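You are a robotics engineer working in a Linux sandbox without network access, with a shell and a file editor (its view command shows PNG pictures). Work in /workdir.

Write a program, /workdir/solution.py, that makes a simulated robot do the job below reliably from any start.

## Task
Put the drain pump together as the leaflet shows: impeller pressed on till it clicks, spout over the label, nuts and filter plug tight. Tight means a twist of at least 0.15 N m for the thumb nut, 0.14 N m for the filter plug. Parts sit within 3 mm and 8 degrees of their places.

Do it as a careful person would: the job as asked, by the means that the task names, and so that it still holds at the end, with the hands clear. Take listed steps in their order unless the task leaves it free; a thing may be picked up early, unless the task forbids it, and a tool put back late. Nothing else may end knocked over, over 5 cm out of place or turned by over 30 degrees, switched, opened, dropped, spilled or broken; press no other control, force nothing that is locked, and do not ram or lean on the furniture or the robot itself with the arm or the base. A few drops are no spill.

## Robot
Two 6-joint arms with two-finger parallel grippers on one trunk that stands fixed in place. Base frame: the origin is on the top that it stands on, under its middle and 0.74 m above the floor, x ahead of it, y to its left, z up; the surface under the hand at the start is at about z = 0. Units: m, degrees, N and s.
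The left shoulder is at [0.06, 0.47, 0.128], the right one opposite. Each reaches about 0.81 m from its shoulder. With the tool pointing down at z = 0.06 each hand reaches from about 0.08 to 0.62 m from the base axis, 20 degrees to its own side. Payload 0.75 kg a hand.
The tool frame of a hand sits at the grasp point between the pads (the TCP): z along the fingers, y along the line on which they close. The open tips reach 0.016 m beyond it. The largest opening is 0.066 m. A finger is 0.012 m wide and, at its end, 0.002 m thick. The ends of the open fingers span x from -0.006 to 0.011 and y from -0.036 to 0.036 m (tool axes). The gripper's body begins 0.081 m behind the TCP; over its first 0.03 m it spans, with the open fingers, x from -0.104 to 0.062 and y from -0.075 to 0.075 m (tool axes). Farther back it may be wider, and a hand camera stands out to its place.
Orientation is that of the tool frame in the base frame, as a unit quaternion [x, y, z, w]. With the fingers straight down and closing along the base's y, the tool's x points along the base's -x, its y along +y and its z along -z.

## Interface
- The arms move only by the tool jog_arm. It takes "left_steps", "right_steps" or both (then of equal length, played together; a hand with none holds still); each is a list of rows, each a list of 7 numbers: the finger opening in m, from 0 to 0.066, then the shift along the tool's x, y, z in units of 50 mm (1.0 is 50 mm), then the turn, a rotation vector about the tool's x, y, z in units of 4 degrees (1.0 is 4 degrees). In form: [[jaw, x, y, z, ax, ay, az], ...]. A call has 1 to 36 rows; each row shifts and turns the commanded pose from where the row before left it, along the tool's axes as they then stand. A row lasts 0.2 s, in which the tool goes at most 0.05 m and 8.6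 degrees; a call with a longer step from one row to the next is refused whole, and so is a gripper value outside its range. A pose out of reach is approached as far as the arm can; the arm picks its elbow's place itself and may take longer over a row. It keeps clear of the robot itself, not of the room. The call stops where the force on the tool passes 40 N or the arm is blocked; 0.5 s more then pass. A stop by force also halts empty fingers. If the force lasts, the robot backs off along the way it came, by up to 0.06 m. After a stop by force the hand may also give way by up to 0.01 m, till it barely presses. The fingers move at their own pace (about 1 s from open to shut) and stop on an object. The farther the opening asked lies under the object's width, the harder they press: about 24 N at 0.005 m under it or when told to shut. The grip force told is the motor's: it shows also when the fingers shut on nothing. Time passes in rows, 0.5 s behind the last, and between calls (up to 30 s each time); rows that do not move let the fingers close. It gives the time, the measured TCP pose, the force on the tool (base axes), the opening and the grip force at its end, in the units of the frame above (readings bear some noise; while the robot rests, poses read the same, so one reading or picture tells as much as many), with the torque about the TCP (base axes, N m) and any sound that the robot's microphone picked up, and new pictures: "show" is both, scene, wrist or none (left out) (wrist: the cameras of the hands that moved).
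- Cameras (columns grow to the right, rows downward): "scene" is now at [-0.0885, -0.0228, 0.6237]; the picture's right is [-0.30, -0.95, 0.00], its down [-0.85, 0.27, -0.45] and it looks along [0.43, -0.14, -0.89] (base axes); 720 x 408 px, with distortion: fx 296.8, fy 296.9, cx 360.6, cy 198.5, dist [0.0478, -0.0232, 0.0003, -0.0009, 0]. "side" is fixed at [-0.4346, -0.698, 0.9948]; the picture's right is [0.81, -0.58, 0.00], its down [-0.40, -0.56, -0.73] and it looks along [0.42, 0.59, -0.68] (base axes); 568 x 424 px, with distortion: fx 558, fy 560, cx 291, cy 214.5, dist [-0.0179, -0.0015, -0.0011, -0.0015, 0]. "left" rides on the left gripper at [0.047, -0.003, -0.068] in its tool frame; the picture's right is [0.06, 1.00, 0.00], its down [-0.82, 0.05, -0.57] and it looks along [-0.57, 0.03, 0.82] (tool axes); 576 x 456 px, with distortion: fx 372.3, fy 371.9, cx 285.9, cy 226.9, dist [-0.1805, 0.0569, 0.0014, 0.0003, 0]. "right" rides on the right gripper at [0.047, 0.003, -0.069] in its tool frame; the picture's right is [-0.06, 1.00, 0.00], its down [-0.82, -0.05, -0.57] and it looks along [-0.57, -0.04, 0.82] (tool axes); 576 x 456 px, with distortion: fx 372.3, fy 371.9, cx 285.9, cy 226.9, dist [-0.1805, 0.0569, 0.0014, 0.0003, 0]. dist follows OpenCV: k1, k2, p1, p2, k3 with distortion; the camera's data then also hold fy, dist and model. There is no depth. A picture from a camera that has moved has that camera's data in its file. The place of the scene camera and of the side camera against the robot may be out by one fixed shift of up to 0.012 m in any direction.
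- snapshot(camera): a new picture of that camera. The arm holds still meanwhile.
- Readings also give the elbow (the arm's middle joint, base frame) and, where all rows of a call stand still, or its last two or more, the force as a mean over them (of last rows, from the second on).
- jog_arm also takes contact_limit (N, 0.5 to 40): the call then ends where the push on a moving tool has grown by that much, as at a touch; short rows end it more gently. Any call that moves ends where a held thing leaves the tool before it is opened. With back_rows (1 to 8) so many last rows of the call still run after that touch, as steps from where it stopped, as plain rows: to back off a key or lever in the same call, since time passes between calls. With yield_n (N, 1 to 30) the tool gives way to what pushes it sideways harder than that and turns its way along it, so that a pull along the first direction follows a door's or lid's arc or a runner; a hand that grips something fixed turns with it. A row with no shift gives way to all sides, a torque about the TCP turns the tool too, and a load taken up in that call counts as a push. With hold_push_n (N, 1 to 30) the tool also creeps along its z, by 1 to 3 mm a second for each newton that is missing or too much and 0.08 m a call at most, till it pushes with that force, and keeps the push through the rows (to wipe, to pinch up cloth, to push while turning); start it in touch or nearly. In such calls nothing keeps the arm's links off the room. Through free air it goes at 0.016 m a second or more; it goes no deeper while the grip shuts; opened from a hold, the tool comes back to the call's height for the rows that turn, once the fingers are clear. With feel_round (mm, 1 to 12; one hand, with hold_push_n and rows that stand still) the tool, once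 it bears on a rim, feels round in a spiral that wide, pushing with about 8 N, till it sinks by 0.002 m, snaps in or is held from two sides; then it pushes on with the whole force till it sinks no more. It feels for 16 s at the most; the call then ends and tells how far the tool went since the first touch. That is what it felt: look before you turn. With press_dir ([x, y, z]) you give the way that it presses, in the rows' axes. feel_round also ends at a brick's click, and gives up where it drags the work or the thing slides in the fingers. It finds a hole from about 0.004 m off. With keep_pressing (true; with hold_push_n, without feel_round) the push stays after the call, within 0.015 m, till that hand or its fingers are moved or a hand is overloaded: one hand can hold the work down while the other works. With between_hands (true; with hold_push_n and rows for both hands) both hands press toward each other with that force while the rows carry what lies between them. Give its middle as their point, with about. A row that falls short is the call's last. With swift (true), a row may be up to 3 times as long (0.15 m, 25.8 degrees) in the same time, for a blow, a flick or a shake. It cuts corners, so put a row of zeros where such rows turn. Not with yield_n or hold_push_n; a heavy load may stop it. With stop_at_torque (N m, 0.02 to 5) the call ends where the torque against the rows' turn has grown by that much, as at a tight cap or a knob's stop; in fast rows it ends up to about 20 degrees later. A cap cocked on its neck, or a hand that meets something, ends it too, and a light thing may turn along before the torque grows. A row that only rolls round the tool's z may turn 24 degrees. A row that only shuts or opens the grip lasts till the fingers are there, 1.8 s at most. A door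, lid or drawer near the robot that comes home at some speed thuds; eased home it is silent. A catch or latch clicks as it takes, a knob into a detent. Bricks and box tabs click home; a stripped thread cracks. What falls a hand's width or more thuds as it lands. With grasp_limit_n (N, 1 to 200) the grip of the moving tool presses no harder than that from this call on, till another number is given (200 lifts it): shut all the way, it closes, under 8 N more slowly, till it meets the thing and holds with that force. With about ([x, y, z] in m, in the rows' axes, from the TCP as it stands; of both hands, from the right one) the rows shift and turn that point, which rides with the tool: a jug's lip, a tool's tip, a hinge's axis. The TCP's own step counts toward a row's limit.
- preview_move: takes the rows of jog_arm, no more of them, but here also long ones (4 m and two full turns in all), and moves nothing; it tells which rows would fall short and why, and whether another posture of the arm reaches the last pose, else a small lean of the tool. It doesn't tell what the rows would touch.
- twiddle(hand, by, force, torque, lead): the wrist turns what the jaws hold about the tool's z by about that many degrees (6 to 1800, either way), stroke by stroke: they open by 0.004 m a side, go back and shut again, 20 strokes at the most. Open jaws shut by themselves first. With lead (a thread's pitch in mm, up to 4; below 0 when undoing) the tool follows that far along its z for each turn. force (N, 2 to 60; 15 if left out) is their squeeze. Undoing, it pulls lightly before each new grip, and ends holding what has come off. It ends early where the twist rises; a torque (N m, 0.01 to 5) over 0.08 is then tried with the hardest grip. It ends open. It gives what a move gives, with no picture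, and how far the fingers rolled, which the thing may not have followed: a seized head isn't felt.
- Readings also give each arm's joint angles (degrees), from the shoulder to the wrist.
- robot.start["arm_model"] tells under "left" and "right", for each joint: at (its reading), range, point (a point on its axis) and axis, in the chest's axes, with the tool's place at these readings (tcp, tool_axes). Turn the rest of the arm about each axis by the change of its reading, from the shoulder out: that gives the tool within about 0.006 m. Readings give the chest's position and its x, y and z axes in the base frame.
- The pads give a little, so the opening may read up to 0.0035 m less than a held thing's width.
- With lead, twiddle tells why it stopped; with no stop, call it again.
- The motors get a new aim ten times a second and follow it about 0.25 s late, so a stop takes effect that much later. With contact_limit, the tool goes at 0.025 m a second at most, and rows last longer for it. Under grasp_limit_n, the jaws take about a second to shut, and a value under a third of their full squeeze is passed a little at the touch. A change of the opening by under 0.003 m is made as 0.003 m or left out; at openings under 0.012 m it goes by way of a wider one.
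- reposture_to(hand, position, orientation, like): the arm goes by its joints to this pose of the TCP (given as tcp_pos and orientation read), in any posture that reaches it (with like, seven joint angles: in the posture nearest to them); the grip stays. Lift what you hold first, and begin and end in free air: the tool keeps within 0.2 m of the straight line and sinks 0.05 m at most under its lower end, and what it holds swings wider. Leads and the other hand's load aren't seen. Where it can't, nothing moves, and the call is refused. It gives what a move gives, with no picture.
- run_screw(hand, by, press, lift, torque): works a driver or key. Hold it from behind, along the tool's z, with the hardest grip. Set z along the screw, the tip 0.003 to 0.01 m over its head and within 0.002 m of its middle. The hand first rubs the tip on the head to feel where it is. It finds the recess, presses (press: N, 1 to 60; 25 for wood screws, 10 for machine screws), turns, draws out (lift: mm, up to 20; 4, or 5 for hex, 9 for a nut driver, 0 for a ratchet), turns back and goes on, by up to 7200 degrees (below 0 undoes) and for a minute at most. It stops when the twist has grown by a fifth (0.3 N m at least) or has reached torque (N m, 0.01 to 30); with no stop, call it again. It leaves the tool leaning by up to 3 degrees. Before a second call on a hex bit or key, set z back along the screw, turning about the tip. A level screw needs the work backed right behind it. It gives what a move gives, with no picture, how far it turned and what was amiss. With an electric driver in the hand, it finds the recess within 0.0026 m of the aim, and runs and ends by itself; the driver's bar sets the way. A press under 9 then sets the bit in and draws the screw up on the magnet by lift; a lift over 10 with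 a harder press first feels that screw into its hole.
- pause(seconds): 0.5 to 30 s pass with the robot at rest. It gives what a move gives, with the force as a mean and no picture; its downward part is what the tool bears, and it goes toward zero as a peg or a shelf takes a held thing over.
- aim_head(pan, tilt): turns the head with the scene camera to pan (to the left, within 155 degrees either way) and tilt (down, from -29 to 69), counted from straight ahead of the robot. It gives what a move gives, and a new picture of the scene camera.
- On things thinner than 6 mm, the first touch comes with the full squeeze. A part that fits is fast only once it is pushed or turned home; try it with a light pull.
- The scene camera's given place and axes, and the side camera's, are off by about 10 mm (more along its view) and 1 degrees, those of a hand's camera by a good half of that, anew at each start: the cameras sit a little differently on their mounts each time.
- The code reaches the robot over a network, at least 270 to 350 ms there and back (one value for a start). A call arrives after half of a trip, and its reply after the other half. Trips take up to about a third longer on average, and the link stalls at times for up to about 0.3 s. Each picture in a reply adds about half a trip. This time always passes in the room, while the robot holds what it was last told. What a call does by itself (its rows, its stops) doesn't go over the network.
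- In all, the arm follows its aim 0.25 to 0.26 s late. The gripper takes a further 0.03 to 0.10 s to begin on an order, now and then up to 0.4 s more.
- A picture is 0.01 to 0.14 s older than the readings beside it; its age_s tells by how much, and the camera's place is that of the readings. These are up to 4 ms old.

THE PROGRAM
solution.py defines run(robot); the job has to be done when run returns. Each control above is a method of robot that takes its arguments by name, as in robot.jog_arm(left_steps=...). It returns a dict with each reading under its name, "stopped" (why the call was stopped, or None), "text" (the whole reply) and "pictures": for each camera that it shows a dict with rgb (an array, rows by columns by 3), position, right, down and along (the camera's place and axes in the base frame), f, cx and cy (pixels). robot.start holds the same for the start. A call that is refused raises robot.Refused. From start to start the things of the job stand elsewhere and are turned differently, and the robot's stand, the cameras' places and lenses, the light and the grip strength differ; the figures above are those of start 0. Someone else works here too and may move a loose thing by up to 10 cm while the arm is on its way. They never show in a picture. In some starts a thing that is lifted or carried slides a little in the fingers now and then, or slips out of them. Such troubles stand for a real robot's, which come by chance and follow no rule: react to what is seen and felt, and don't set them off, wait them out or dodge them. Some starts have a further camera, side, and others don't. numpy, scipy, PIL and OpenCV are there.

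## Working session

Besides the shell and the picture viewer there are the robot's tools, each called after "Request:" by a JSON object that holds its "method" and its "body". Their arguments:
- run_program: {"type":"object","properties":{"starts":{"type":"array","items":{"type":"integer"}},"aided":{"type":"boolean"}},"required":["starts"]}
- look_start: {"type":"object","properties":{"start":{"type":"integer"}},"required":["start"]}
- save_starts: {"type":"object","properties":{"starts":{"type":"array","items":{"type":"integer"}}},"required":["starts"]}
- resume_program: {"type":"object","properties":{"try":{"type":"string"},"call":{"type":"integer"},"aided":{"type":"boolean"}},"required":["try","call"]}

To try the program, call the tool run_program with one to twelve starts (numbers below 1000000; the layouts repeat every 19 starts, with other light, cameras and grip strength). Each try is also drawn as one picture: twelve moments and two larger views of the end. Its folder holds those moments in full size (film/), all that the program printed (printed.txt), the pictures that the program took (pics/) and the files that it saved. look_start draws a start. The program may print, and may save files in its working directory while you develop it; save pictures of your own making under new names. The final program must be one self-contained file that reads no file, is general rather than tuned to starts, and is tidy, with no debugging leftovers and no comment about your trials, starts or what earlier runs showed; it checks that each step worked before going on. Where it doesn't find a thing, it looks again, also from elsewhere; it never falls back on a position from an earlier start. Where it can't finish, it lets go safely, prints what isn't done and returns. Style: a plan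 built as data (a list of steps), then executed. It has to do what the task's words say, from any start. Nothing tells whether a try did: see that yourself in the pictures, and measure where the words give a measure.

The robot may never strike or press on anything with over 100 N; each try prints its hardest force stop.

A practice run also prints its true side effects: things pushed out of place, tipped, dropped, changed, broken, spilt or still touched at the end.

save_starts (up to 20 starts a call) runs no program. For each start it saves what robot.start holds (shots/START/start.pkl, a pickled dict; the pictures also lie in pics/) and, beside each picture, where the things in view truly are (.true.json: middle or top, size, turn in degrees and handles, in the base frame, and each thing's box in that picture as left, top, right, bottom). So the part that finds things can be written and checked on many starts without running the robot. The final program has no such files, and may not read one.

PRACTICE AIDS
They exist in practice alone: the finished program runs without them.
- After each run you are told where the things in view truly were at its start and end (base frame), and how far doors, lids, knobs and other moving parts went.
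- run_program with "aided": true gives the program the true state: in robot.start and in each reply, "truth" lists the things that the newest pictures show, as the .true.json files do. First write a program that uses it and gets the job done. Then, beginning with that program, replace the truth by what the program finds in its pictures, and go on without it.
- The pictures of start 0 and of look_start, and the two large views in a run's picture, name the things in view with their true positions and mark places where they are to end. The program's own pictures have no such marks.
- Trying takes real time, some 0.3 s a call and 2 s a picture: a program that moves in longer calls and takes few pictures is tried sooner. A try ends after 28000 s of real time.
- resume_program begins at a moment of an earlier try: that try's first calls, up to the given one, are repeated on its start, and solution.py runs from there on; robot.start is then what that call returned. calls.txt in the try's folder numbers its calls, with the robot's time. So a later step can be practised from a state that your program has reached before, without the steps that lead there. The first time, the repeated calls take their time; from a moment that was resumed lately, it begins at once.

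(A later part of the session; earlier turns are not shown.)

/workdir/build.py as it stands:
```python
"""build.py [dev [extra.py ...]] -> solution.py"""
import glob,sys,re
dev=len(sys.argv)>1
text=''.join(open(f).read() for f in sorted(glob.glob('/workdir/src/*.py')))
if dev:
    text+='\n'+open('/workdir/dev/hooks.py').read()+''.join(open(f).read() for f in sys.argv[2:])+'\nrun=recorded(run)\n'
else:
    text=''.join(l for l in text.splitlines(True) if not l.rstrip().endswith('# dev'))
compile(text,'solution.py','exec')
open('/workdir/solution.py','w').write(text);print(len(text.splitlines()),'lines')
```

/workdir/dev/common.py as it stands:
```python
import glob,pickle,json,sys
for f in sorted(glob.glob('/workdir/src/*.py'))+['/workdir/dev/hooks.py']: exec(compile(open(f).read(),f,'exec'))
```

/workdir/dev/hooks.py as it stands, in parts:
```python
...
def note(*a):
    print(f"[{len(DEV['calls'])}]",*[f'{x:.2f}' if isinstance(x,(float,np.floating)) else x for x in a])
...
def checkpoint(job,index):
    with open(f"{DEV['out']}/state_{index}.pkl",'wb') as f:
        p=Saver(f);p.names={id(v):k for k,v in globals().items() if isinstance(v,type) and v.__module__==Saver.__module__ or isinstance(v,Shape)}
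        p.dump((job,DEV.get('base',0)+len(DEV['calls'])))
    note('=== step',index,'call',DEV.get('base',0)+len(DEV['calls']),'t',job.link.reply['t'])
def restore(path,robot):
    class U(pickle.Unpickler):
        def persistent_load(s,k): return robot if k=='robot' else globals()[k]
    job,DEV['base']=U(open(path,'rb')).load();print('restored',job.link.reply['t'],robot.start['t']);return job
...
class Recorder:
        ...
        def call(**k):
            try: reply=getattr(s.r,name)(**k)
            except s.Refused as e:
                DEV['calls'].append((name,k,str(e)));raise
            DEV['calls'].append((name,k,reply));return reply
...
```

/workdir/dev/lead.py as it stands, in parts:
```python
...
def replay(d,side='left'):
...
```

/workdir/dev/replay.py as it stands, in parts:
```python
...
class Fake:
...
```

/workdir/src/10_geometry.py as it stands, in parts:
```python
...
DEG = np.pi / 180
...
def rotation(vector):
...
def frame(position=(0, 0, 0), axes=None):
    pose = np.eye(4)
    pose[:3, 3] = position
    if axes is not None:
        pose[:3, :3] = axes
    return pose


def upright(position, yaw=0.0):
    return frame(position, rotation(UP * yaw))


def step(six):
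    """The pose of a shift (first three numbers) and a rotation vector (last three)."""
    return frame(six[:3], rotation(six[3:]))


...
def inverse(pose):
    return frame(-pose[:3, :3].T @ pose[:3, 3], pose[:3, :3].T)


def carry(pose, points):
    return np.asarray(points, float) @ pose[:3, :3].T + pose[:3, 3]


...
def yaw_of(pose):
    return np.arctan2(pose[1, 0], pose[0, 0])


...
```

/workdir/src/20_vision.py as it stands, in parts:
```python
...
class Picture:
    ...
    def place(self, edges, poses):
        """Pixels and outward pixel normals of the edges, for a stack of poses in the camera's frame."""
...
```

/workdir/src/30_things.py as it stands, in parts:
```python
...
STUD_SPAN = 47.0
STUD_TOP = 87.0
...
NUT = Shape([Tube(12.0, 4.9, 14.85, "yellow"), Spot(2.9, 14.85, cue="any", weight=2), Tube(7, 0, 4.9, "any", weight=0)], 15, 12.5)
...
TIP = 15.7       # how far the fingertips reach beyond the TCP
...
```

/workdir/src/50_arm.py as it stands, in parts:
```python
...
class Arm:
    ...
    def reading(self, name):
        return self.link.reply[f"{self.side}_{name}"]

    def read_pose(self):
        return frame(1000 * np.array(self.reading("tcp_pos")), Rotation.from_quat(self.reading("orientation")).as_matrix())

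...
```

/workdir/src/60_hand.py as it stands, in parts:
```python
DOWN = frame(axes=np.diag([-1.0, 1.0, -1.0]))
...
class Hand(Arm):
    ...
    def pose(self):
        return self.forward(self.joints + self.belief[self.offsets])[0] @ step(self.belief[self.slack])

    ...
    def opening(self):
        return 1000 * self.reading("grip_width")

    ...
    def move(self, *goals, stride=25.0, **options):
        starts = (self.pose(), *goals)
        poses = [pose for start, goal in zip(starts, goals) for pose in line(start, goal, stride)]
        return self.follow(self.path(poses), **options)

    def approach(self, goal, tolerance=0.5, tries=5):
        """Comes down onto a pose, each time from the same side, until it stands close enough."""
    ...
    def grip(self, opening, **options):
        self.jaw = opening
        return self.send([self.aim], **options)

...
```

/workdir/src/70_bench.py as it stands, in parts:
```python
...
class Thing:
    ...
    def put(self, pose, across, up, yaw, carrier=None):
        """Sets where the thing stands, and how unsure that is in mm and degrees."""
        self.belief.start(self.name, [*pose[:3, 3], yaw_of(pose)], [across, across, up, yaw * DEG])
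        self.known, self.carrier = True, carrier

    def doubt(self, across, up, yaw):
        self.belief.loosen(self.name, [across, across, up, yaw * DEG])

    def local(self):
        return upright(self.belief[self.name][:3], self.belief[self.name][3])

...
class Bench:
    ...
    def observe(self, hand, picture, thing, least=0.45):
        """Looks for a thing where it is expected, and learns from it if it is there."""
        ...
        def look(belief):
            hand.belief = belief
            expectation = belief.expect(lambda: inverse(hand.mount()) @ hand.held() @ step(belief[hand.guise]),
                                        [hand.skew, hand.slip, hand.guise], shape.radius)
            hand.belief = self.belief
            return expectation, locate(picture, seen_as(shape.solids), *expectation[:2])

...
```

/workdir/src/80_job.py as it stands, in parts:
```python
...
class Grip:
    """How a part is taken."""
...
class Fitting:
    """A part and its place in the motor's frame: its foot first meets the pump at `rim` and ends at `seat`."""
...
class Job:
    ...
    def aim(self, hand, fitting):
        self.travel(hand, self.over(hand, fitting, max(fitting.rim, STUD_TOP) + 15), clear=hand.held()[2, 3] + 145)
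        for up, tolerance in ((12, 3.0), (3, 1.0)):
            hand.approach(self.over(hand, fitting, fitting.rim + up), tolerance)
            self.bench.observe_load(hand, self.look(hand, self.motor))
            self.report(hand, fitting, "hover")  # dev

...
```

View /workdir/pics/m24.png

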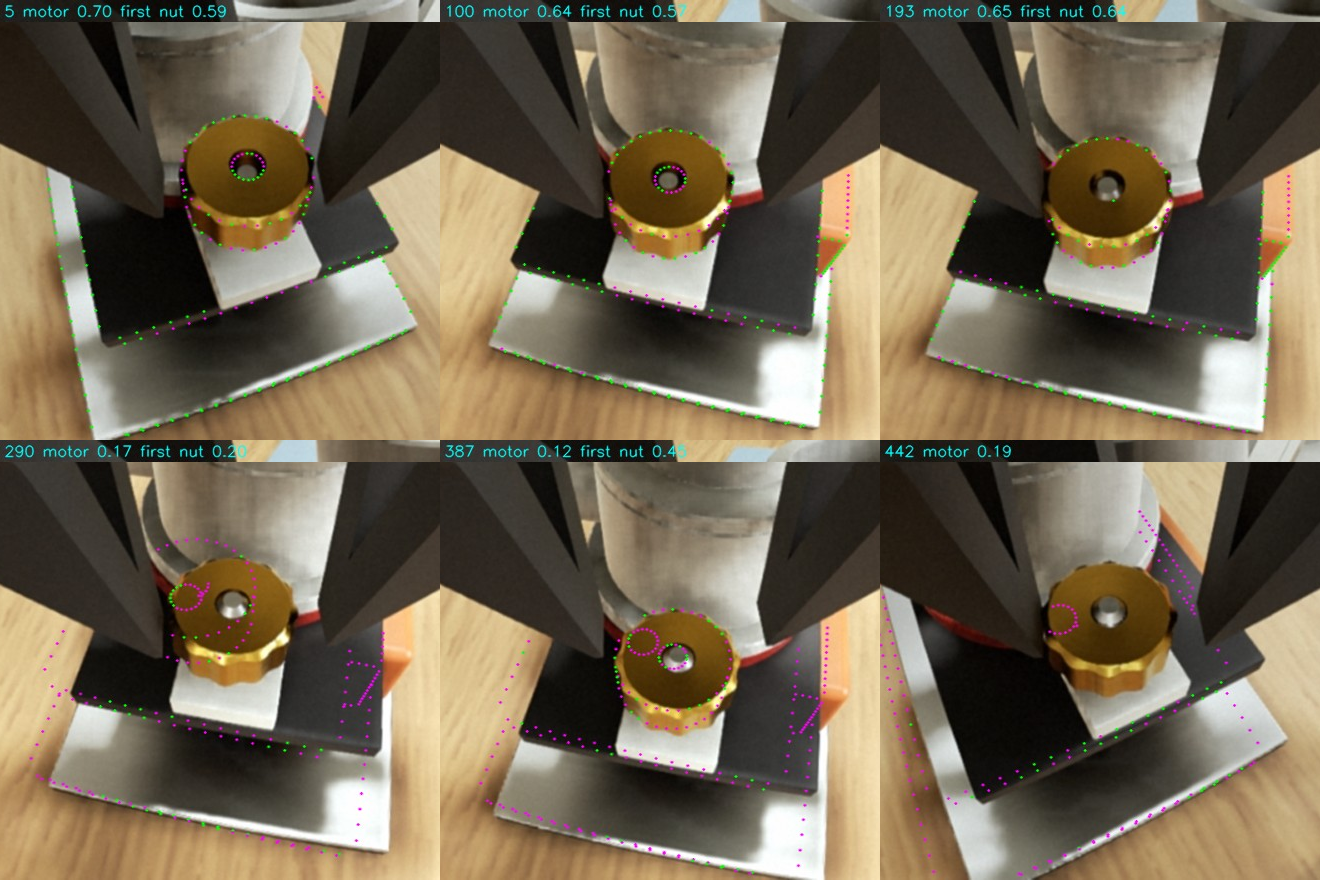

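```bash
cd /workdir && cat > dev/q3.py <<'EOF'
exec(open('/workdir/dev/replay.py').read())
f=Fake(24)
from scipy.spatial.transform import Rotation
for i,(n,k,r) in enumerate(f.calls):
    if isinstance(r,str) or 'right_tcp_pos' not in r: continue
    if i<60 or 420<i<440:
        R=Rotation.from_quat(r['right_orientation']).as_matrix()
        T={t['name']:t for t in r.get('truth',[]) if t['centre'][1]>-0.1}
        m=T.get('pump motor',{})
        print(i,n,k.get('right_steps',[[0]])[0][0],np.round(1000*np.array(r['right_tcp_pos']),1),np.round(np.degrees(np.arctan2(R[1,0],R[0,0])),1),np.round(R[:2,2]/DEG,1),r['right_contact_force'],r['right_wrist_torque'],r['right_grip_width'],r['right_gripper_force'],m.get('centre'),m.get('yaw'), T.get('thumb nut',{}).get('yaw'))
EOF
python3 dev/q3.py
```

```text
0 jog_arm 0.0 [188.2 -36.5  95.1] -107.9 [3.8 0.5] [-1.3, -8.4, 7.4] [-0.13, 0.02, 0.01] 0.0238 30.5 [0.193, 0.0, 0.044] -96.0 74.0
1 jog_arm 0.0 [188.1 -36.4  95.1] -108.0 [3.8 0.5] [1.7, 1.2, 1.1] [0.15, 0.22, 0.04] 0.0238 29.8 [0.193, 0.0, 0.044] -96.0 73.0
2 jog_arm 0.031 [187.6 -36.3  95. ] -108.0 [3.7 0.3] [0.7, -0.9, -1.3] [0.18, -0.04, 0.02] 0.0308 0.0 [0.193, 0.0, 0.044] -96.0 73.0
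3 pause 0 [187.6 -36.3  95. ] -108.0 [3.7 0.3] [0.7, -0.9, -1.9] [0.14, -0.01, -0.01] 0.0308 0.1 [0.193, 0.0, 0.044] -96.0 73.0
5 jog_arm 0.031 [183.8 -38.9 101.3] -75.4 [3.7 0.2] [1.2, 4.3, -1.4] [0.05, 0.0, -0.01] 0.0308 0.0 [0.193, 0.0, 0.044] -96.0 73.0
6 jog_arm 0.031 [185.9 -38.1  96.6] -75.1 [4.  0.5] [0.3, 0.3, 1.7] [-0.16, 0.0, -0.03] 0.0308 0.0 [0.193, 0.0, 0.044] -96.0 73.0
7 jog_arm 0.031 [183.9 -37.7 103.8] -75.5 [3.9 0.6] [1.0, 0.4, -3.4] [0.15, -0.05, 0.04] 0.0308 0.1 [0.193, 0.0, 0.044] -96.0 73.0
8 jog_arm 0.031 [185.8 -38.6  97. ] -75.1 [3.6 0.4] [-0.4, 1.1, 2.3] [-0.12, 0.03, -0.02] 0.0308 0.0 [0.193, 0.0, 0.044] -96.0 73.0
9 jog_arm 0.031 [185.8 -39.2 103.4] -75.2 [3.8 0.6] [0.5, 0.6, -4.3] [0.09, -0.04, 0.01] 0.0308 0.0 [0.193, 0.0, 0.044] -96.0 73.0
10 jog_arm 0.031 [188.1 -39.1  96. ] -75.2 [3.7 0.6] [-0.7, -0.1, 1.8] [-0.13, 0.02, -0.03] 0.0308 0.1 [0.193, 0.0, 0.044] -96.0 73.0
11 jog_arm 0.031 [184.3 -35.9 101.7] -75.2 [4.1 0.8] [-0.3, -0.5, -2.9] [0.15, -0.02, 0.02] 0.0308 0.0 [0.193, 0.0, 0.044] -96.0 73.0
12 jog_arm 0.031 [187.1 -38.3  96.8] -75.2 [3.9 0.6] [-0.4, 1.2, 1.8] [-0.12, 0.06, 0.01] 0.0308 0.0 [0.193, 0.0, 0.044] -96.0 73.0
13 jog_arm 0.031 [187.3 -38.3  96.8] -75.1 [3.9 0.5] [-0.7, -0.8, -0.5] [0.08, 0.01, -0.03] 0.0308 0.0 [0.193, 0.0, 0.044] -96.0 73.0
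14 jog_arm 0.0 [186.6 -38.4  96.7] -75.2 [3.8 0.6] [1.3, 1.2, -0.1] [-0.01, -0.06, -0.01] 0.0228 30.2 [0.193, 0.0, 0.044] -96.0 73.0
15 jog_arm 0.0 [186.8 -38.4  96.7] -83.7 [3.7 0.5] [-0.4, -2.8, 0.6] [0.01, 0.06, 0.04] 0.0223 30.1 [0.193, 0.0, 0.044] -96.0 69.0
16 jog_arm 0.0 [186.9 -38.5  96.8] -92.3 [3.8 0.5] [1.1, 1.1, -1.1] [-0.06, -0.01, 0.01] 0.0223 30.1 [0.193, 0.0, 0.044] -96.0 60.0
17 jog_arm 0.0 [187.  -38.5  96.8] -101.3 [3.8 0.4] [-0.4, -3.4, -3.5] [0.15, -0.13, 0.05] 0.0223 30.0 [0.193, 0.0, 0.044] -96.0 52.0
18 jog_arm 0.0 [187.  -38.6  96.7] -110.2 [3.8 0.6] [-0.4, -3.1, -3.2] [0.1, -0.13, 0.06] 0.0223 29.9 [0.193, 0.0, 0.044] -96.0 43.0
19 jog_arm 0.031 [187.  -38.6  96.7] -110.7 [3.8 0.5] [0.6, 0.4, 0.2] [-0.15, 0.1, -0.02] 0.0312 0.1 [0.193, 0.0, 0.044] -96.0 43.0
20 jog_arm 0.031 [186.9 -38.4  97. ] -75.5 [3.8 0.6] [1.0, 0.9, 0.0] [-0.04, 0.0, 0.0] 0.0312 0.2 [0.193, 0.0, 0.044] -96.0 43.0
21 jog_arm 0.0 [186.3 -38.5  96.8] -75.1 [3.7 0.5] [-0.2, 0.1, -0.3] [-0.01, 0.02, 0.01] 0.023 30.0 [0.193, 0.0, 0.044] -96.0 41.0
22 jog_arm 0.0 [186.5 -38.5  96.8] -83.8 [3.8 0.5] [0.4, 2.4, -0.7] [-0.05, 0.11, 0.01] 0.0228 29.5 [0.193, 0.0, 0.044] -96.0 33.0
23 jog_arm 0.0 [186.7 -38.6  96.8] -92.4 [3.7 0.6] [-0.5, -1.6, 0.5] [0.14, -0.07, 0.05] 0.0228 30.2 [0.193, 0.0, 0.044] -96.0 24.0
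24 jog_arm 0.0 [186.8 -38.6  97. ] -101.7 [3.8 0.4] [-0.5, 1.4, -0.9] [-0.04, 0.1, 0.02] 0.0228 29.9 [0.193, 0.0, 0.044] -96.0 14.0
25 jog_arm 0.0 [187.  -38.7  96.9] -110.4 [3.7 0.5] [-0.6, -2.4, -1.1] [0.09, -0.11, 0.06] 0.0227 30.7 [0.193, 0.0, 0.044] -96.0 5.0
26 jog_arm 0.031 [187.1 -38.5  96.9] -110.7 [3.6 0.6] [-0.2, 2.2, 0.1] [-0.13, 0.05, 0.0] 0.0307 0.1 [0.193, 0.0, 0.044] -96.0 5.0
27 jog_arm 0.031 [187.7 -38.5  96.9] -75.7 [3.8 0.6] [0.0, 2.4, 0.2] [0.0, 0.0, -0.01] 0.0307 0.1 [0.193, 0.0, 0.044] -96.0 5.0
28 jog_arm 0.0 [186.1 -38.5  96.9] -75.4 [3.7 0.5] [1.0, 5.1, -0.1] [-0.02, 0.03, -0.04] 0.0237 30.6 [0.193, 0.0, 0.044] -96.0 3.0
29 jog_arm 0.0 [186.4 -38.5  96.9] -83.8 [3.8 0.5] [-1.0, 1.5, -2.1] [0.01, 0.01, -0.04] 0.0237 29.7 [0.193, 0.0, 0.044] -96.0 -5.0
30 jog_arm 0.0 [186.6 -38.6  96.8] -92.7 [3.7 0.4] [-0.9, 0.9, -0.5] [-0.11, 0.02, -0.02] 0.0237 30.3 [0.193, 0.0, 0.044] -96.0 -14.0
31 jog_arm 0.0 [186.9 -38.6  96.8] -101.5 [3.8 0.4] [0.4, 1.0, -0.5] [-0.05, -0.15, 0.07] 0.0235 30.0 [0.193, 0.0, 0.044] -96.0 -23.0
32 jog_arm 0.0 [187.  -38.7  96.8] -110.2 [3.8 0.4] [-1.3, -2.9, -3.5] [0.11, -0.16, 0.07] 0.0235 29.8 [0.193, 0.0, 0.044] -96.0 -32.0
33 jog_arm 0.031 [187.  -38.7  96.9] -110.7 [3.9 0.4] [-0.3, 0.4, 0.2] [-0.09, 0.06, 0.01] 0.0305 0.1 [0.193, 0.0, 0.044] -96.0 -32.0
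34 jog_arm 0.031 [187.  -38.6  97. ] -75.6 [3.9 0.5] [0.0, -1.7, -0.8] [0.0, -0.03, -0.01] 0.0305 0.1 [0.193, 0.0, 0.044] -96.0 -32.0
35 jog_arm 0.0 [186.1 -38.7  97. ] -75.3 [3.7 0.3] [0.7, 0.3, 0.4] [0.05, 0.04, -0.02] 0.0239 30.3 [0.193, 0.0, 0.044] -96.0 -33.0
36 jog_arm 0.0 [186.3 -38.7  97. ] -83.8 [3.8 0.4] [1.8, -1.0, -0.7] [-0.12, 0.08, 0.05] 0.0239 29.9 [0.193, 0.0, 0.044] -96.0 -41.0
37 jog_arm 0.0 [186.5 -38.8  96.9] -92.7 [3.7 0.4] [-2.8, -4.3, -1.5] [-0.05, 0.03, -0.02] 0.0239 30.2 [0.193, 0.0, 0.044] -96.0 -50.0
38 jog_arm 0.0 [186.7 -38.8  96.9] -101.8 [3.8 0.4] [-0.5, -1.3, -1.0] [-0.09, 0.16, 0.08] 0.0239 30.1 [0.193, 0.0, 0.044] -96.0 -59.0
39 jog_arm 0.0 [187.  -38.9  96.9] -110.5 [3.7 0.5] [-0.7, -1.6, -0.9] [-0.07, -0.01, 0.02] 0.0239 29.8 [0.193, 0.0, 0.044] -96.0 -68.0
40 jog_arm 0.031 [187.  -38.9  96.9] -110.8 [3.7 0.5] [0.1, 0.3, -0.2] [-0.1, 0.06, 0.0] 0.0309 0.0 [0.193, 0.0, 0.044] -96.0 -68.0
41 jog_arm 0.031 [187.5 -38.8  96.8] -75.3 [3.7 0.5] [0.2, 0.5, -0.8] [-0.04, -0.02, 0.0] 0.0309 0.1 [0.193, 0.0, 0.044] -96.0 -68.0
42 jog_arm 0.0 [186.5 -38.6  96.9] -75.0 [3.6 0.4] [-0.1, 1.7, 1.2] [-0.13, 0.09, 0.02] 0.0237 30.3 [0.193, 0.0, 0.044] -96.0 -69.0
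43 jog_arm 0.0 [186.7 -38.6  97. ] -83.7 [3.7 0.4] [0.7, 0.5, -1.0] [-0.19, 0.18, -0.01] 0.0237 30.3 [0.193, 0.0, 0.044] -96.0 -78.0
44 jog_arm 0.0 [186.9 -38.6  97. ] -92.7 [3.7 0.4] [-0.4, 0.5, -0.1] [-0.1, 0.13, -0.02] 0.0237 29.6 [0.193, 0.0, 0.044] -96.0 -87.0
45 jog_arm 0.0 [187.  -38.9  97.1] -101.7 [3.8 0.4] [-1.5, -2.9, -2.0] [-0.04, 0.1, 0.03] 0.0237 29.7 [0.193, 0.0, 0.044] -96.0 -96.0
46 jog_arm 0.0 [187.4 -38.8  97.2] -110.6 [3.7 0.3] [-2.9, -6.1, -0.9] [0.02, -0.05, 0.04] 0.0237 29.9 [0.193, 0.0, 0.044] -96.0 -105.0
47 jog_arm 0.031 [187.5 -38.1  97.2] -110.8 [3.7 0.5] [-0.6, -0.6, 0.0] [-0.13, 0.05, -0.04] 0.0307 0.0 [0.193, -0.001, 0.044] -96.0 -104.0
48 jog_arm 0.031 [187.9 -38.2  97.2] -75.6 [3.7 0.5] [0.6, 1.5, -0.1] [-0.09, 0.05, -0.01] 0.0307 0.1 [0.193, -0.001, 0.044] -96.0 -104.0
49 jog_arm 0.0 [186.9 -37.6  97. ] -75.3 [3.6 0.5] [0.4, 2.0, 1.9] [-0.16, 0.1, 0.02] 0.0223 29.2 [0.193, 0.0, 0.044] -96.0 -101.0
50 jog_arm 0.0 [187.2 -37.6  97.1] -83.7 [3.8 0.6] [-0.1, 2.4, -0.1] [-0.15, 0.2, 0.0] 0.0223 30.8 [0.193, 0.0, 0.044] -96.0 -109.0
51 jog_arm 0.0 [187.3 -37.6  97.1] -92.3 [3.7 0.6] [-0.5, 0.8, 0.1] [-0.09, -0.07, 0.03] 0.0223 30.1 [0.193, -0.001, 0.044] -96.0 -118.0
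52 jog_arm 0.0 [187.7 -37.7  97.1] -101.7 [3.8 0.6] [1.8, -0.1, -0.5] [-0.09, 0.17, 0.04] 0.0223 30.2 [0.193, -0.001, 0.044] -96.0 -127.0
53 jog_arm 0.0 [188.2 -38.   96.9] -110.3 [3.7 0.5] [0.2, -0.3, -0.1] [0.05, -0.08, 0.05] 0.0223 30.3 [0.193, -0.001, 0.044] -96.0 -136.0
54 jog_arm 0.031 [188.5 -38.   96.9] -110.7 [3.8 0.5] [-0.1, 0.6, -0.7] [0.08, 0.03, 0.0] 0.0314 0.0 [0.193, -0.001, 0.044] -96.0 -136.0
55 jog_arm 0.031 [189.  -38.2  97. ] -75.5 [3.8 0.6] [-1.0, -1.8, -1.3] [0.09, -0.03, 0.02] 0.0314 0.1 [0.193, -0.001, 0.044] -96.0 -136.0
56 jog_arm 0.0 [186.6 -37.8  97. ] -75.1 [3.6 0.6] [-1.2, -1.1, -0.6] [0.03, 0.03, -0.06] 0.0223 30.2 [0.193, -0.001, 0.044] -96.0 -145.0
57 jog_arm 0.0 [186.9 -37.8  97.1] -83.5 [3.7 0.5] [0.9, 0.9, 0.0] [-0.13, 0.16, 0.03] 0.0223 29.9 [0.193, -0.001, 0.044] -96.0 -153.0
58 jog_arm 0.0 [187.2 -37.9  96.9] -92.5 [3.7 0.6] [-0.6, 0.8, -1.2] [-0.1, 0.13, 0.03] 0.0223 30.0 [0.193, -0.001, 0.044] -96.0 -162.0
59 jog_arm 0.0 [188.  -37.9  97. ] -101.3 [3.6 0.6] [-1.8, -1.5, 0.0] [0.01, -0.16, 0.07] 0.0223 29.9 [0.193, -0.001, 0.044] -96.0 -171.0
421 jog_arm 0.0 [199.7 -41.4  91. ] -90.8 [3.5 0.4] [-3.0, -2.2, -0.3] [0.09, 0.09, 0.03] 0.0223 30.0 [0.202, -0.006, 0.044] -91.0 -70.0
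422 jog_arm 0.0 [200.3 -41.5  90.8] -99.9 [3.5 0.3] [-0.9, -3.3, -1.6] [0.28, 0.13, 0.07] 0.0223 29.9 [0.202, -0.006, 0.044] -91.0 -79.0
423 jog_arm 0.0 [201.  -41.8  91. ] -108.8 [3.6 0.3] [-1.4, -1.6, -1.3] [0.2, 0.1, 0.11] 0.0223 29.9 [0.202, -0.006, 0.044] -91.0 -88.0
424 jog_arm 0.031 [204.1 -43.   91.2] -109.4 [3.8 0.2] [0.4, -1.7, 1.5] [0.09, -0.03, 0.12] 0.0311 0.1 [0.202, -0.006, 0.044] -91.0 -89.0
425 jog_arm 0.031 [201.6 -41.6  91.3] -74.1 [3.6 0.3] [-0.7, -0.3, -0.5] [-0.06, 0.0, 0.03] 0.0314 0.6 [0.202, -0.006, 0.044] -91.0 -82.0
426 jog_arm 0.0 [198.3 -40.8  91.2] -73.8 [3.3 0.4] [-2.2, 0.2, -0.7] [-0.12, 0.26, 0.03] 0.0231 29.8 [0.202, -0.006, 0.044] -91.0 -90.0
427 jog_arm 0.0 [199.1 -41.   91.2] -82.1 [3.4 0.4] [-1.3, -1.0, -1.1] [0.13, 0.03, 0.0] 0.0231 30.2 [0.202, -0.006, 0.044] -91.0 -99.0
428 jog_arm 0.0 [200.2 -41.3  91.1] -91.0 [3.5 0.4] [-1.0, -2.1, -1.1] [0.15, 0.09, 0.03] 0.0231 29.9 [0.202, -0.007, 0.044] -91.0 -108.0
429 jog_arm 0.0 [200.8 -41.5  91.2] -100.0 [3.6 0.3] [-0.8, -0.8, -0.5] [0.22, 0.15, 0.01] 0.0231 30.0 [0.202, -0.007, 0.044] -91.0 -117.0
430 jog_arm 0.0 [201.1 -42.4  91.2] -108.9 [3.6 0.1] [-1.3, -0.9, -0.3] [0.17, 0.04, 0.14] 0.0224 30.3 [0.202, -0.007, 0.044] -91.0 -131.0
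431 jog_arm 0.031 [204.3 -43.8  91.2] -109.4 [ 3.8 -0.1] [-0.4, -4.1, -0.3] [0.16, -0.02, 0.08] 0.0314 0.1 [0.202, -0.007, 0.044] -91.0 -132.0
432 jog_arm 0.031 [201.7 -42.2  91.1] -74.0 [3.6 0.3] [-2.0, -1.4, -1.2] [0.16, 0.0, 0.01] 0.0314 0.2 [0.202, -0.007, 0.044] -91.0 -129.0
433 jog_arm 0.0 [198.6 -41.4  91.1] -73.8 [3.2 0.3] [-2.5, 4.0, 1.0] [-0.13, 0.02, 0.02] 0.0227 29.9 [0.202, -0.007, 0.044] -91.0 -138.0
434 jog_arm 0.0 [199.3 -41.3  91.1] -82.2 [3.5 0.3] [-1.1, -0.1, 0.4] [0.04, 0.17, 0.04] 0.0224 30.0 [0.202, -0.007, 0.044] -91.0 -149.0
435 jog_arm 0.0 [200.4 -41.5  91.2] -91.1 [3.5 0.4] [-0.7, 1.0, -0.4] [-0.1, 0.17, 0.03] 0.0224 30.3 [0.202, -0.007, 0.044] -91.0 -158.0
436 jog_arm 0.0 [201.  -41.4  91.3] -100.2 [3.6 0.3] [-0.5, 0.9, -0.3] [0.02, 0.18, 0.01] 0.0223 29.6 [0.202, -0.007, 0.044] -91.0 -167.0
437 jog_arm 0.0 [201.9 -42.1  91.3] -107.2 [3.7 0.2] [-2.5, -4.5, 3.4] [0.66, -0.03, 0.53] 0.0223 29.6 [0.202, -0.007, 0.044] -91.0 -175.0
438 jog_arm 0.0 [201.9 -42.4  91.4] -108.7 [3.9 0.1] [-3.0, -6.3, 3.6] [0.65, -0.22, 0.71] 0.0224 30.1 [0.202, -0.007, 0.044] -91.0 -178.0
439 jog_arm 0.031 [204.2 -44.6  91.5] -111.3 [ 3.9 -0.4] [-1.5, -5.5, 2.9] [0.19, -0.04, 0.21] 0.0309 0.0 [0.202, -0.007, 0.044] -91.0 -179.0
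```

```bash
cd /workdir
cat > dev/e6.py <<'EOF'

def run(robot):
    job=restore('/workdir/runs/021_start7/state_15.pkl',robot);h=job.hands['right']
    f=Fitting("first nut", NUT, "right", Grip(6.5, 24), STUD_TOP, 70, at=(0,-STUD_SPAN), yaw=90*DEG)
    def rows(*rs,**k):
        out=[]
        for jaw,a in rs:
            n=max(1,int(np.ceil(abs(a)/12)))
            out+=[[jaw/1000,0,0,0,0,0,a/4/n]]*n;h.aim=h.aim@step([0,0,0,0,0,a*DEG]);h.jaw=jaw
        r=job.link.call('jog_arm',right_steps=out,**k)
        heard=[l for l in r['text'].splitlines() if l.startswith('heard')]
        if heard or r['stopped']: print(heard,r['stopped'])
        return r
    def tr():
        T=job.link.reply['truth'];t=[t for t in T if 'nut' in t['name'] and t['foot_top_z'][0]>0.03];m=[t for t in T if t['name']=='pump motor']
        return ((round(t[0]['foot_top_z'][0]*1000),t[0]['yaw'],t[0]['tilt']) if t else None),m and (m[0]['centre'][:2],m[0]['yaw'])
    A=frame((1.5,0,TIP))
    def pos(): return (carry(h.pose(),A[:3,3])-carry(job.motor.pose(),(*f.at,0))).round(1)
    def tw(): return float(np.array(h.reading('wrist_torque'))@-h.read_pose()[:3,2])
    h.move(h.pose(),learn=False);h.grip(31);nut=h.load;h.load=None;nut.put(upright((*f.at,74.6)),.3,1,.1,job.motor)
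    def centre(z):
        job.motor.doubt(2,0,1);job.bench.observe(h,job.look(h,job.motor),nut);note(nut.local()[:3,3],tr())
        h.approach(upright((*nut.place()[:2],z+9),yaw_of(job.motor.pose())+90*DEG)@frame(axes=rotation((0,-6*DEG,0)))@DOWN@step([0,0,0,0,0,-18*DEG])@inverse(A),.8);h.move(h.pose(),learn=False)
    for s in range(70):
        if s%15==0: centre(max(70,74.6-s*.1))
        if s==30: checkpoint(job,16)
        p0=pos();rows((0,0),(0,36),(0,0),grasp_limit_n=8);T=tw()
        note(s,p0,pos(),'tw',T,h.reading('wrist_torque'),h.reading('contact_force'),tr(),h.opening())
        rows((31,0),(31,-36))
        if T>0.12: break
    checkpoint(job,17)
    rows((0,0),grasp_limit_n=200)
    for k in range(17):
        r=rows((0,2),(0,0),(0,0));note(tw(),h.reading('wrist_torque'),h.joints[5]/DEG,tr())
        if tw()>.3: break
    print(r['text'])
    h.grip(31);job.look(h,job.motor);checkpoint(job,18)
EOF
python3 build.py dev dev/e6.py
```

```text
1295 lines
```

Request:
{"method": "resume_program", "body": {"try": "021_start7", "call": 479, "aided": true}}

```text
start 7: the program ran to its end; ended at 1135 s after 200 calls; force stops 0; side effects: none; picture: runs/025_start7/film.png
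truly, at the start (base frame, m): pump motor middle [0.193, 0.0, 0.044], turned -96.0 degrees; rotor middle [0.23, 0.15, 0.041], turned -90.0 degrees; bearing plate middle [0.13, 0.26, 0.018], turned -90.0 degrees; shaft seal middle [0.13, 0.2, 0.016], turned -90.0 degrees; gasket ring middle [0.23, 0.245, 0.022], turned -90.0 degrees; pump housing middle [0.244, -0.261, 0.044], turned -86.0 degrees; impeller middle [0.13, 0.14, 0.018], turned -90.0 degrees; thumb nut middle [0.141, -0.248, 0.019], turned 4.0 degrees; thumb nut middle [0.145, -0.303, 0.019], turned 4.0 degrees; filter plug middle [0.141, -0.183, 0.036], turned 4.0 degrees; pump leaflet middle [0.407, 0.34, 0.133], turned -90.0 degrees; rotor board middle [0.18, 0.2, 0.012], turned -90.0 degrees; housing board middle [0.195, -0.235, 0.021], turned -86.0 degrees
truly, at the end (base frame, m): pump motor middle [0.193, 0.0, 0.044], turned -96.0 degrees; gasket ring middle [0.193, 0.001, 0.059], turned 168.0 degrees; pump housing middle [0.183, -0.003, 0.099], turned -96.0 degrees; thumb nut middle [0.188, -0.047, 0.076], turned -133.0 degrees; thumb nut middle [0.145, -0.303, 0.019], turned 4.0 degrees; filter plug middle [0.141, -0.183, 0.036], turned 4.0 degrees; housing board middle [0.195, -0.235, 0.021], turned -86.0 degrees; pump leaflet middle [0.407, 0.34, 0.133], turned -90.0 degrees; rotor board middle [0.18, 0.2, 0.012], turned -90.0 degrees
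0.6 -0.  78.9] tw 0.05 [-0.15, -0.07, 0.03] [1.6, 0.4, 0.4] ((68, -93.0, 0), ([0.193, 0.0], -96.0)) 22.80
[179] === step 17 call 658 t 1105.20
[181] 0.07 [-0.25, -0.06, 0.05] -27.59 ((68, -95.0, 0), ([0.193, 0.0], -96.0))
[182] 0.09 [-0.19, -0.05, 0.07] -25.20 ((68, -98.0, 0), ([0.193, 0.0], -96.0))
[183] 0.04 [-0.09, -0.11, 0.02] -23.42 ((68, -100.0, 0), ([0.193, 0.0], -96.0))
[184] 0.07 [-0.09, -0.11, 0.05] -21.29 ((68, -103.0, 0), ([0.193, 0.0], -96.0))
[185] 0.04 [0.08, -0.11, 0.03] -19.40 ((68, -105.0, 0), ([0.193, 0.0], -96.0))
[186] 0.07 [0.06, -0.09, 0.06] -17.39 ((68, -110.0, 0), ([0.193, 0.0], -96.0))
[187] 0.02 [0.1, -0.1, 0.01] -15.29 ((68, -112.0, 0), ([0.193, 0.0], -96.0))
[188] 0.03 [0.08, -0.18, 0.01] -13.31 ((68, -114.0, 0), ([0.193, 0.0], -96.0))
[189] 0.05 [0.09, -0.19, 0.03] -11.40 ((68, -116.0, 0), ([0.193, 0.0], -96.0))
[190] 0.05 [0.11, -0.18, 0.04] -9.38 ((68, -118.0, 0), ([0.193, 0.0], -96.0))
[191] 0.08 [0.0, -0.18, 0.06] -7.30 ((68, -121.0, 0), ([0.193, 0.0], -96.0))
[192] 0.03 [-0.04, -0.18, 0.01] -5.44 ((68, -123.0, 0), ([0.193, 0.0], -96.0))
[193] 0.07 [0.09, -0.15, 0.06] -3.19 ((68, -125.0, 0), ([0.193, 0.0], -96.0))
[194] 0.05 [-0.01, -0.2, 0.02] -1.42 ((68, -127.0, 0), ([0.193, 0.0], -96.0))
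[195] 0.08 [0.0, -0.25, 0.05] 0.79 ((68, -129.0, 0), ([0.193, 0.0], -96.0))
[196] 0.06 [0.0, -0.19, 0.04] 2.82 ((68, -131.0, 0), ([0.193, 0.0], -96.0))
[197] 0.05 [-0.03, -0.25, 0.02] 4.74 ((68, -133.0, 0), ([0.193, 0.0], -96.0))
t: 1131.2
left_tcp_pos: [0.2252, 0.3462, 0.2279]
left_orientation: [0.038, 0.999, 0.006, 0.0]
left_contact_force: [0.4, 0.3, -1.3]
left_mean force: [-0.69, 0.16, -1.66]
left_wrist_torque: [-0.07, -0.12, 0.01]
left_grip_width: 0.0659
left_gripper_force: 0.1
left_joint angles: [37.4, -28.7, 0.0, 117.2, -0.5, 91.9, 32.9]
left_elbow: [-0.013, 0.5259, 0.4199]
right_tcp_pos: [0.1859, -0.0406, 0.0931]
right_orientation: [-0.578, 0.813, 0.029, 0.066]
right_contact_force: [0.4, -0.1, 0.0]
right_mean force: [-0.28, -0.57, 0.3]
right_wrist_torque: [-0.03, -0.25, 0.02]
right_grip_width: 0.0223
right_gripper_force: 29.5
right_joint angles: [74.6, 16.1, 0.0, 95.3, -2.5, 60.8, 4.7]
right_elbow: [0.0971, -0.3351, 0.3999]
right joints allow a turn about the tool's z of: [170.0, -180.0]
chest position: [-0.0001, 0.0001, 0.1281]
chest axes: [[1.0, 0.0, 0.0], [0.0, 1.0, 0.0], [0.0, 0.0, 1.0]]
head pan, tilt: [-2.4, 60.3]
[200] see motor q 0.73 seen 0.70 d [-0.45  0.7   0.06  0.04 -0.13  0.19] 
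[200] === step 18 call 679 t 1133.90
```

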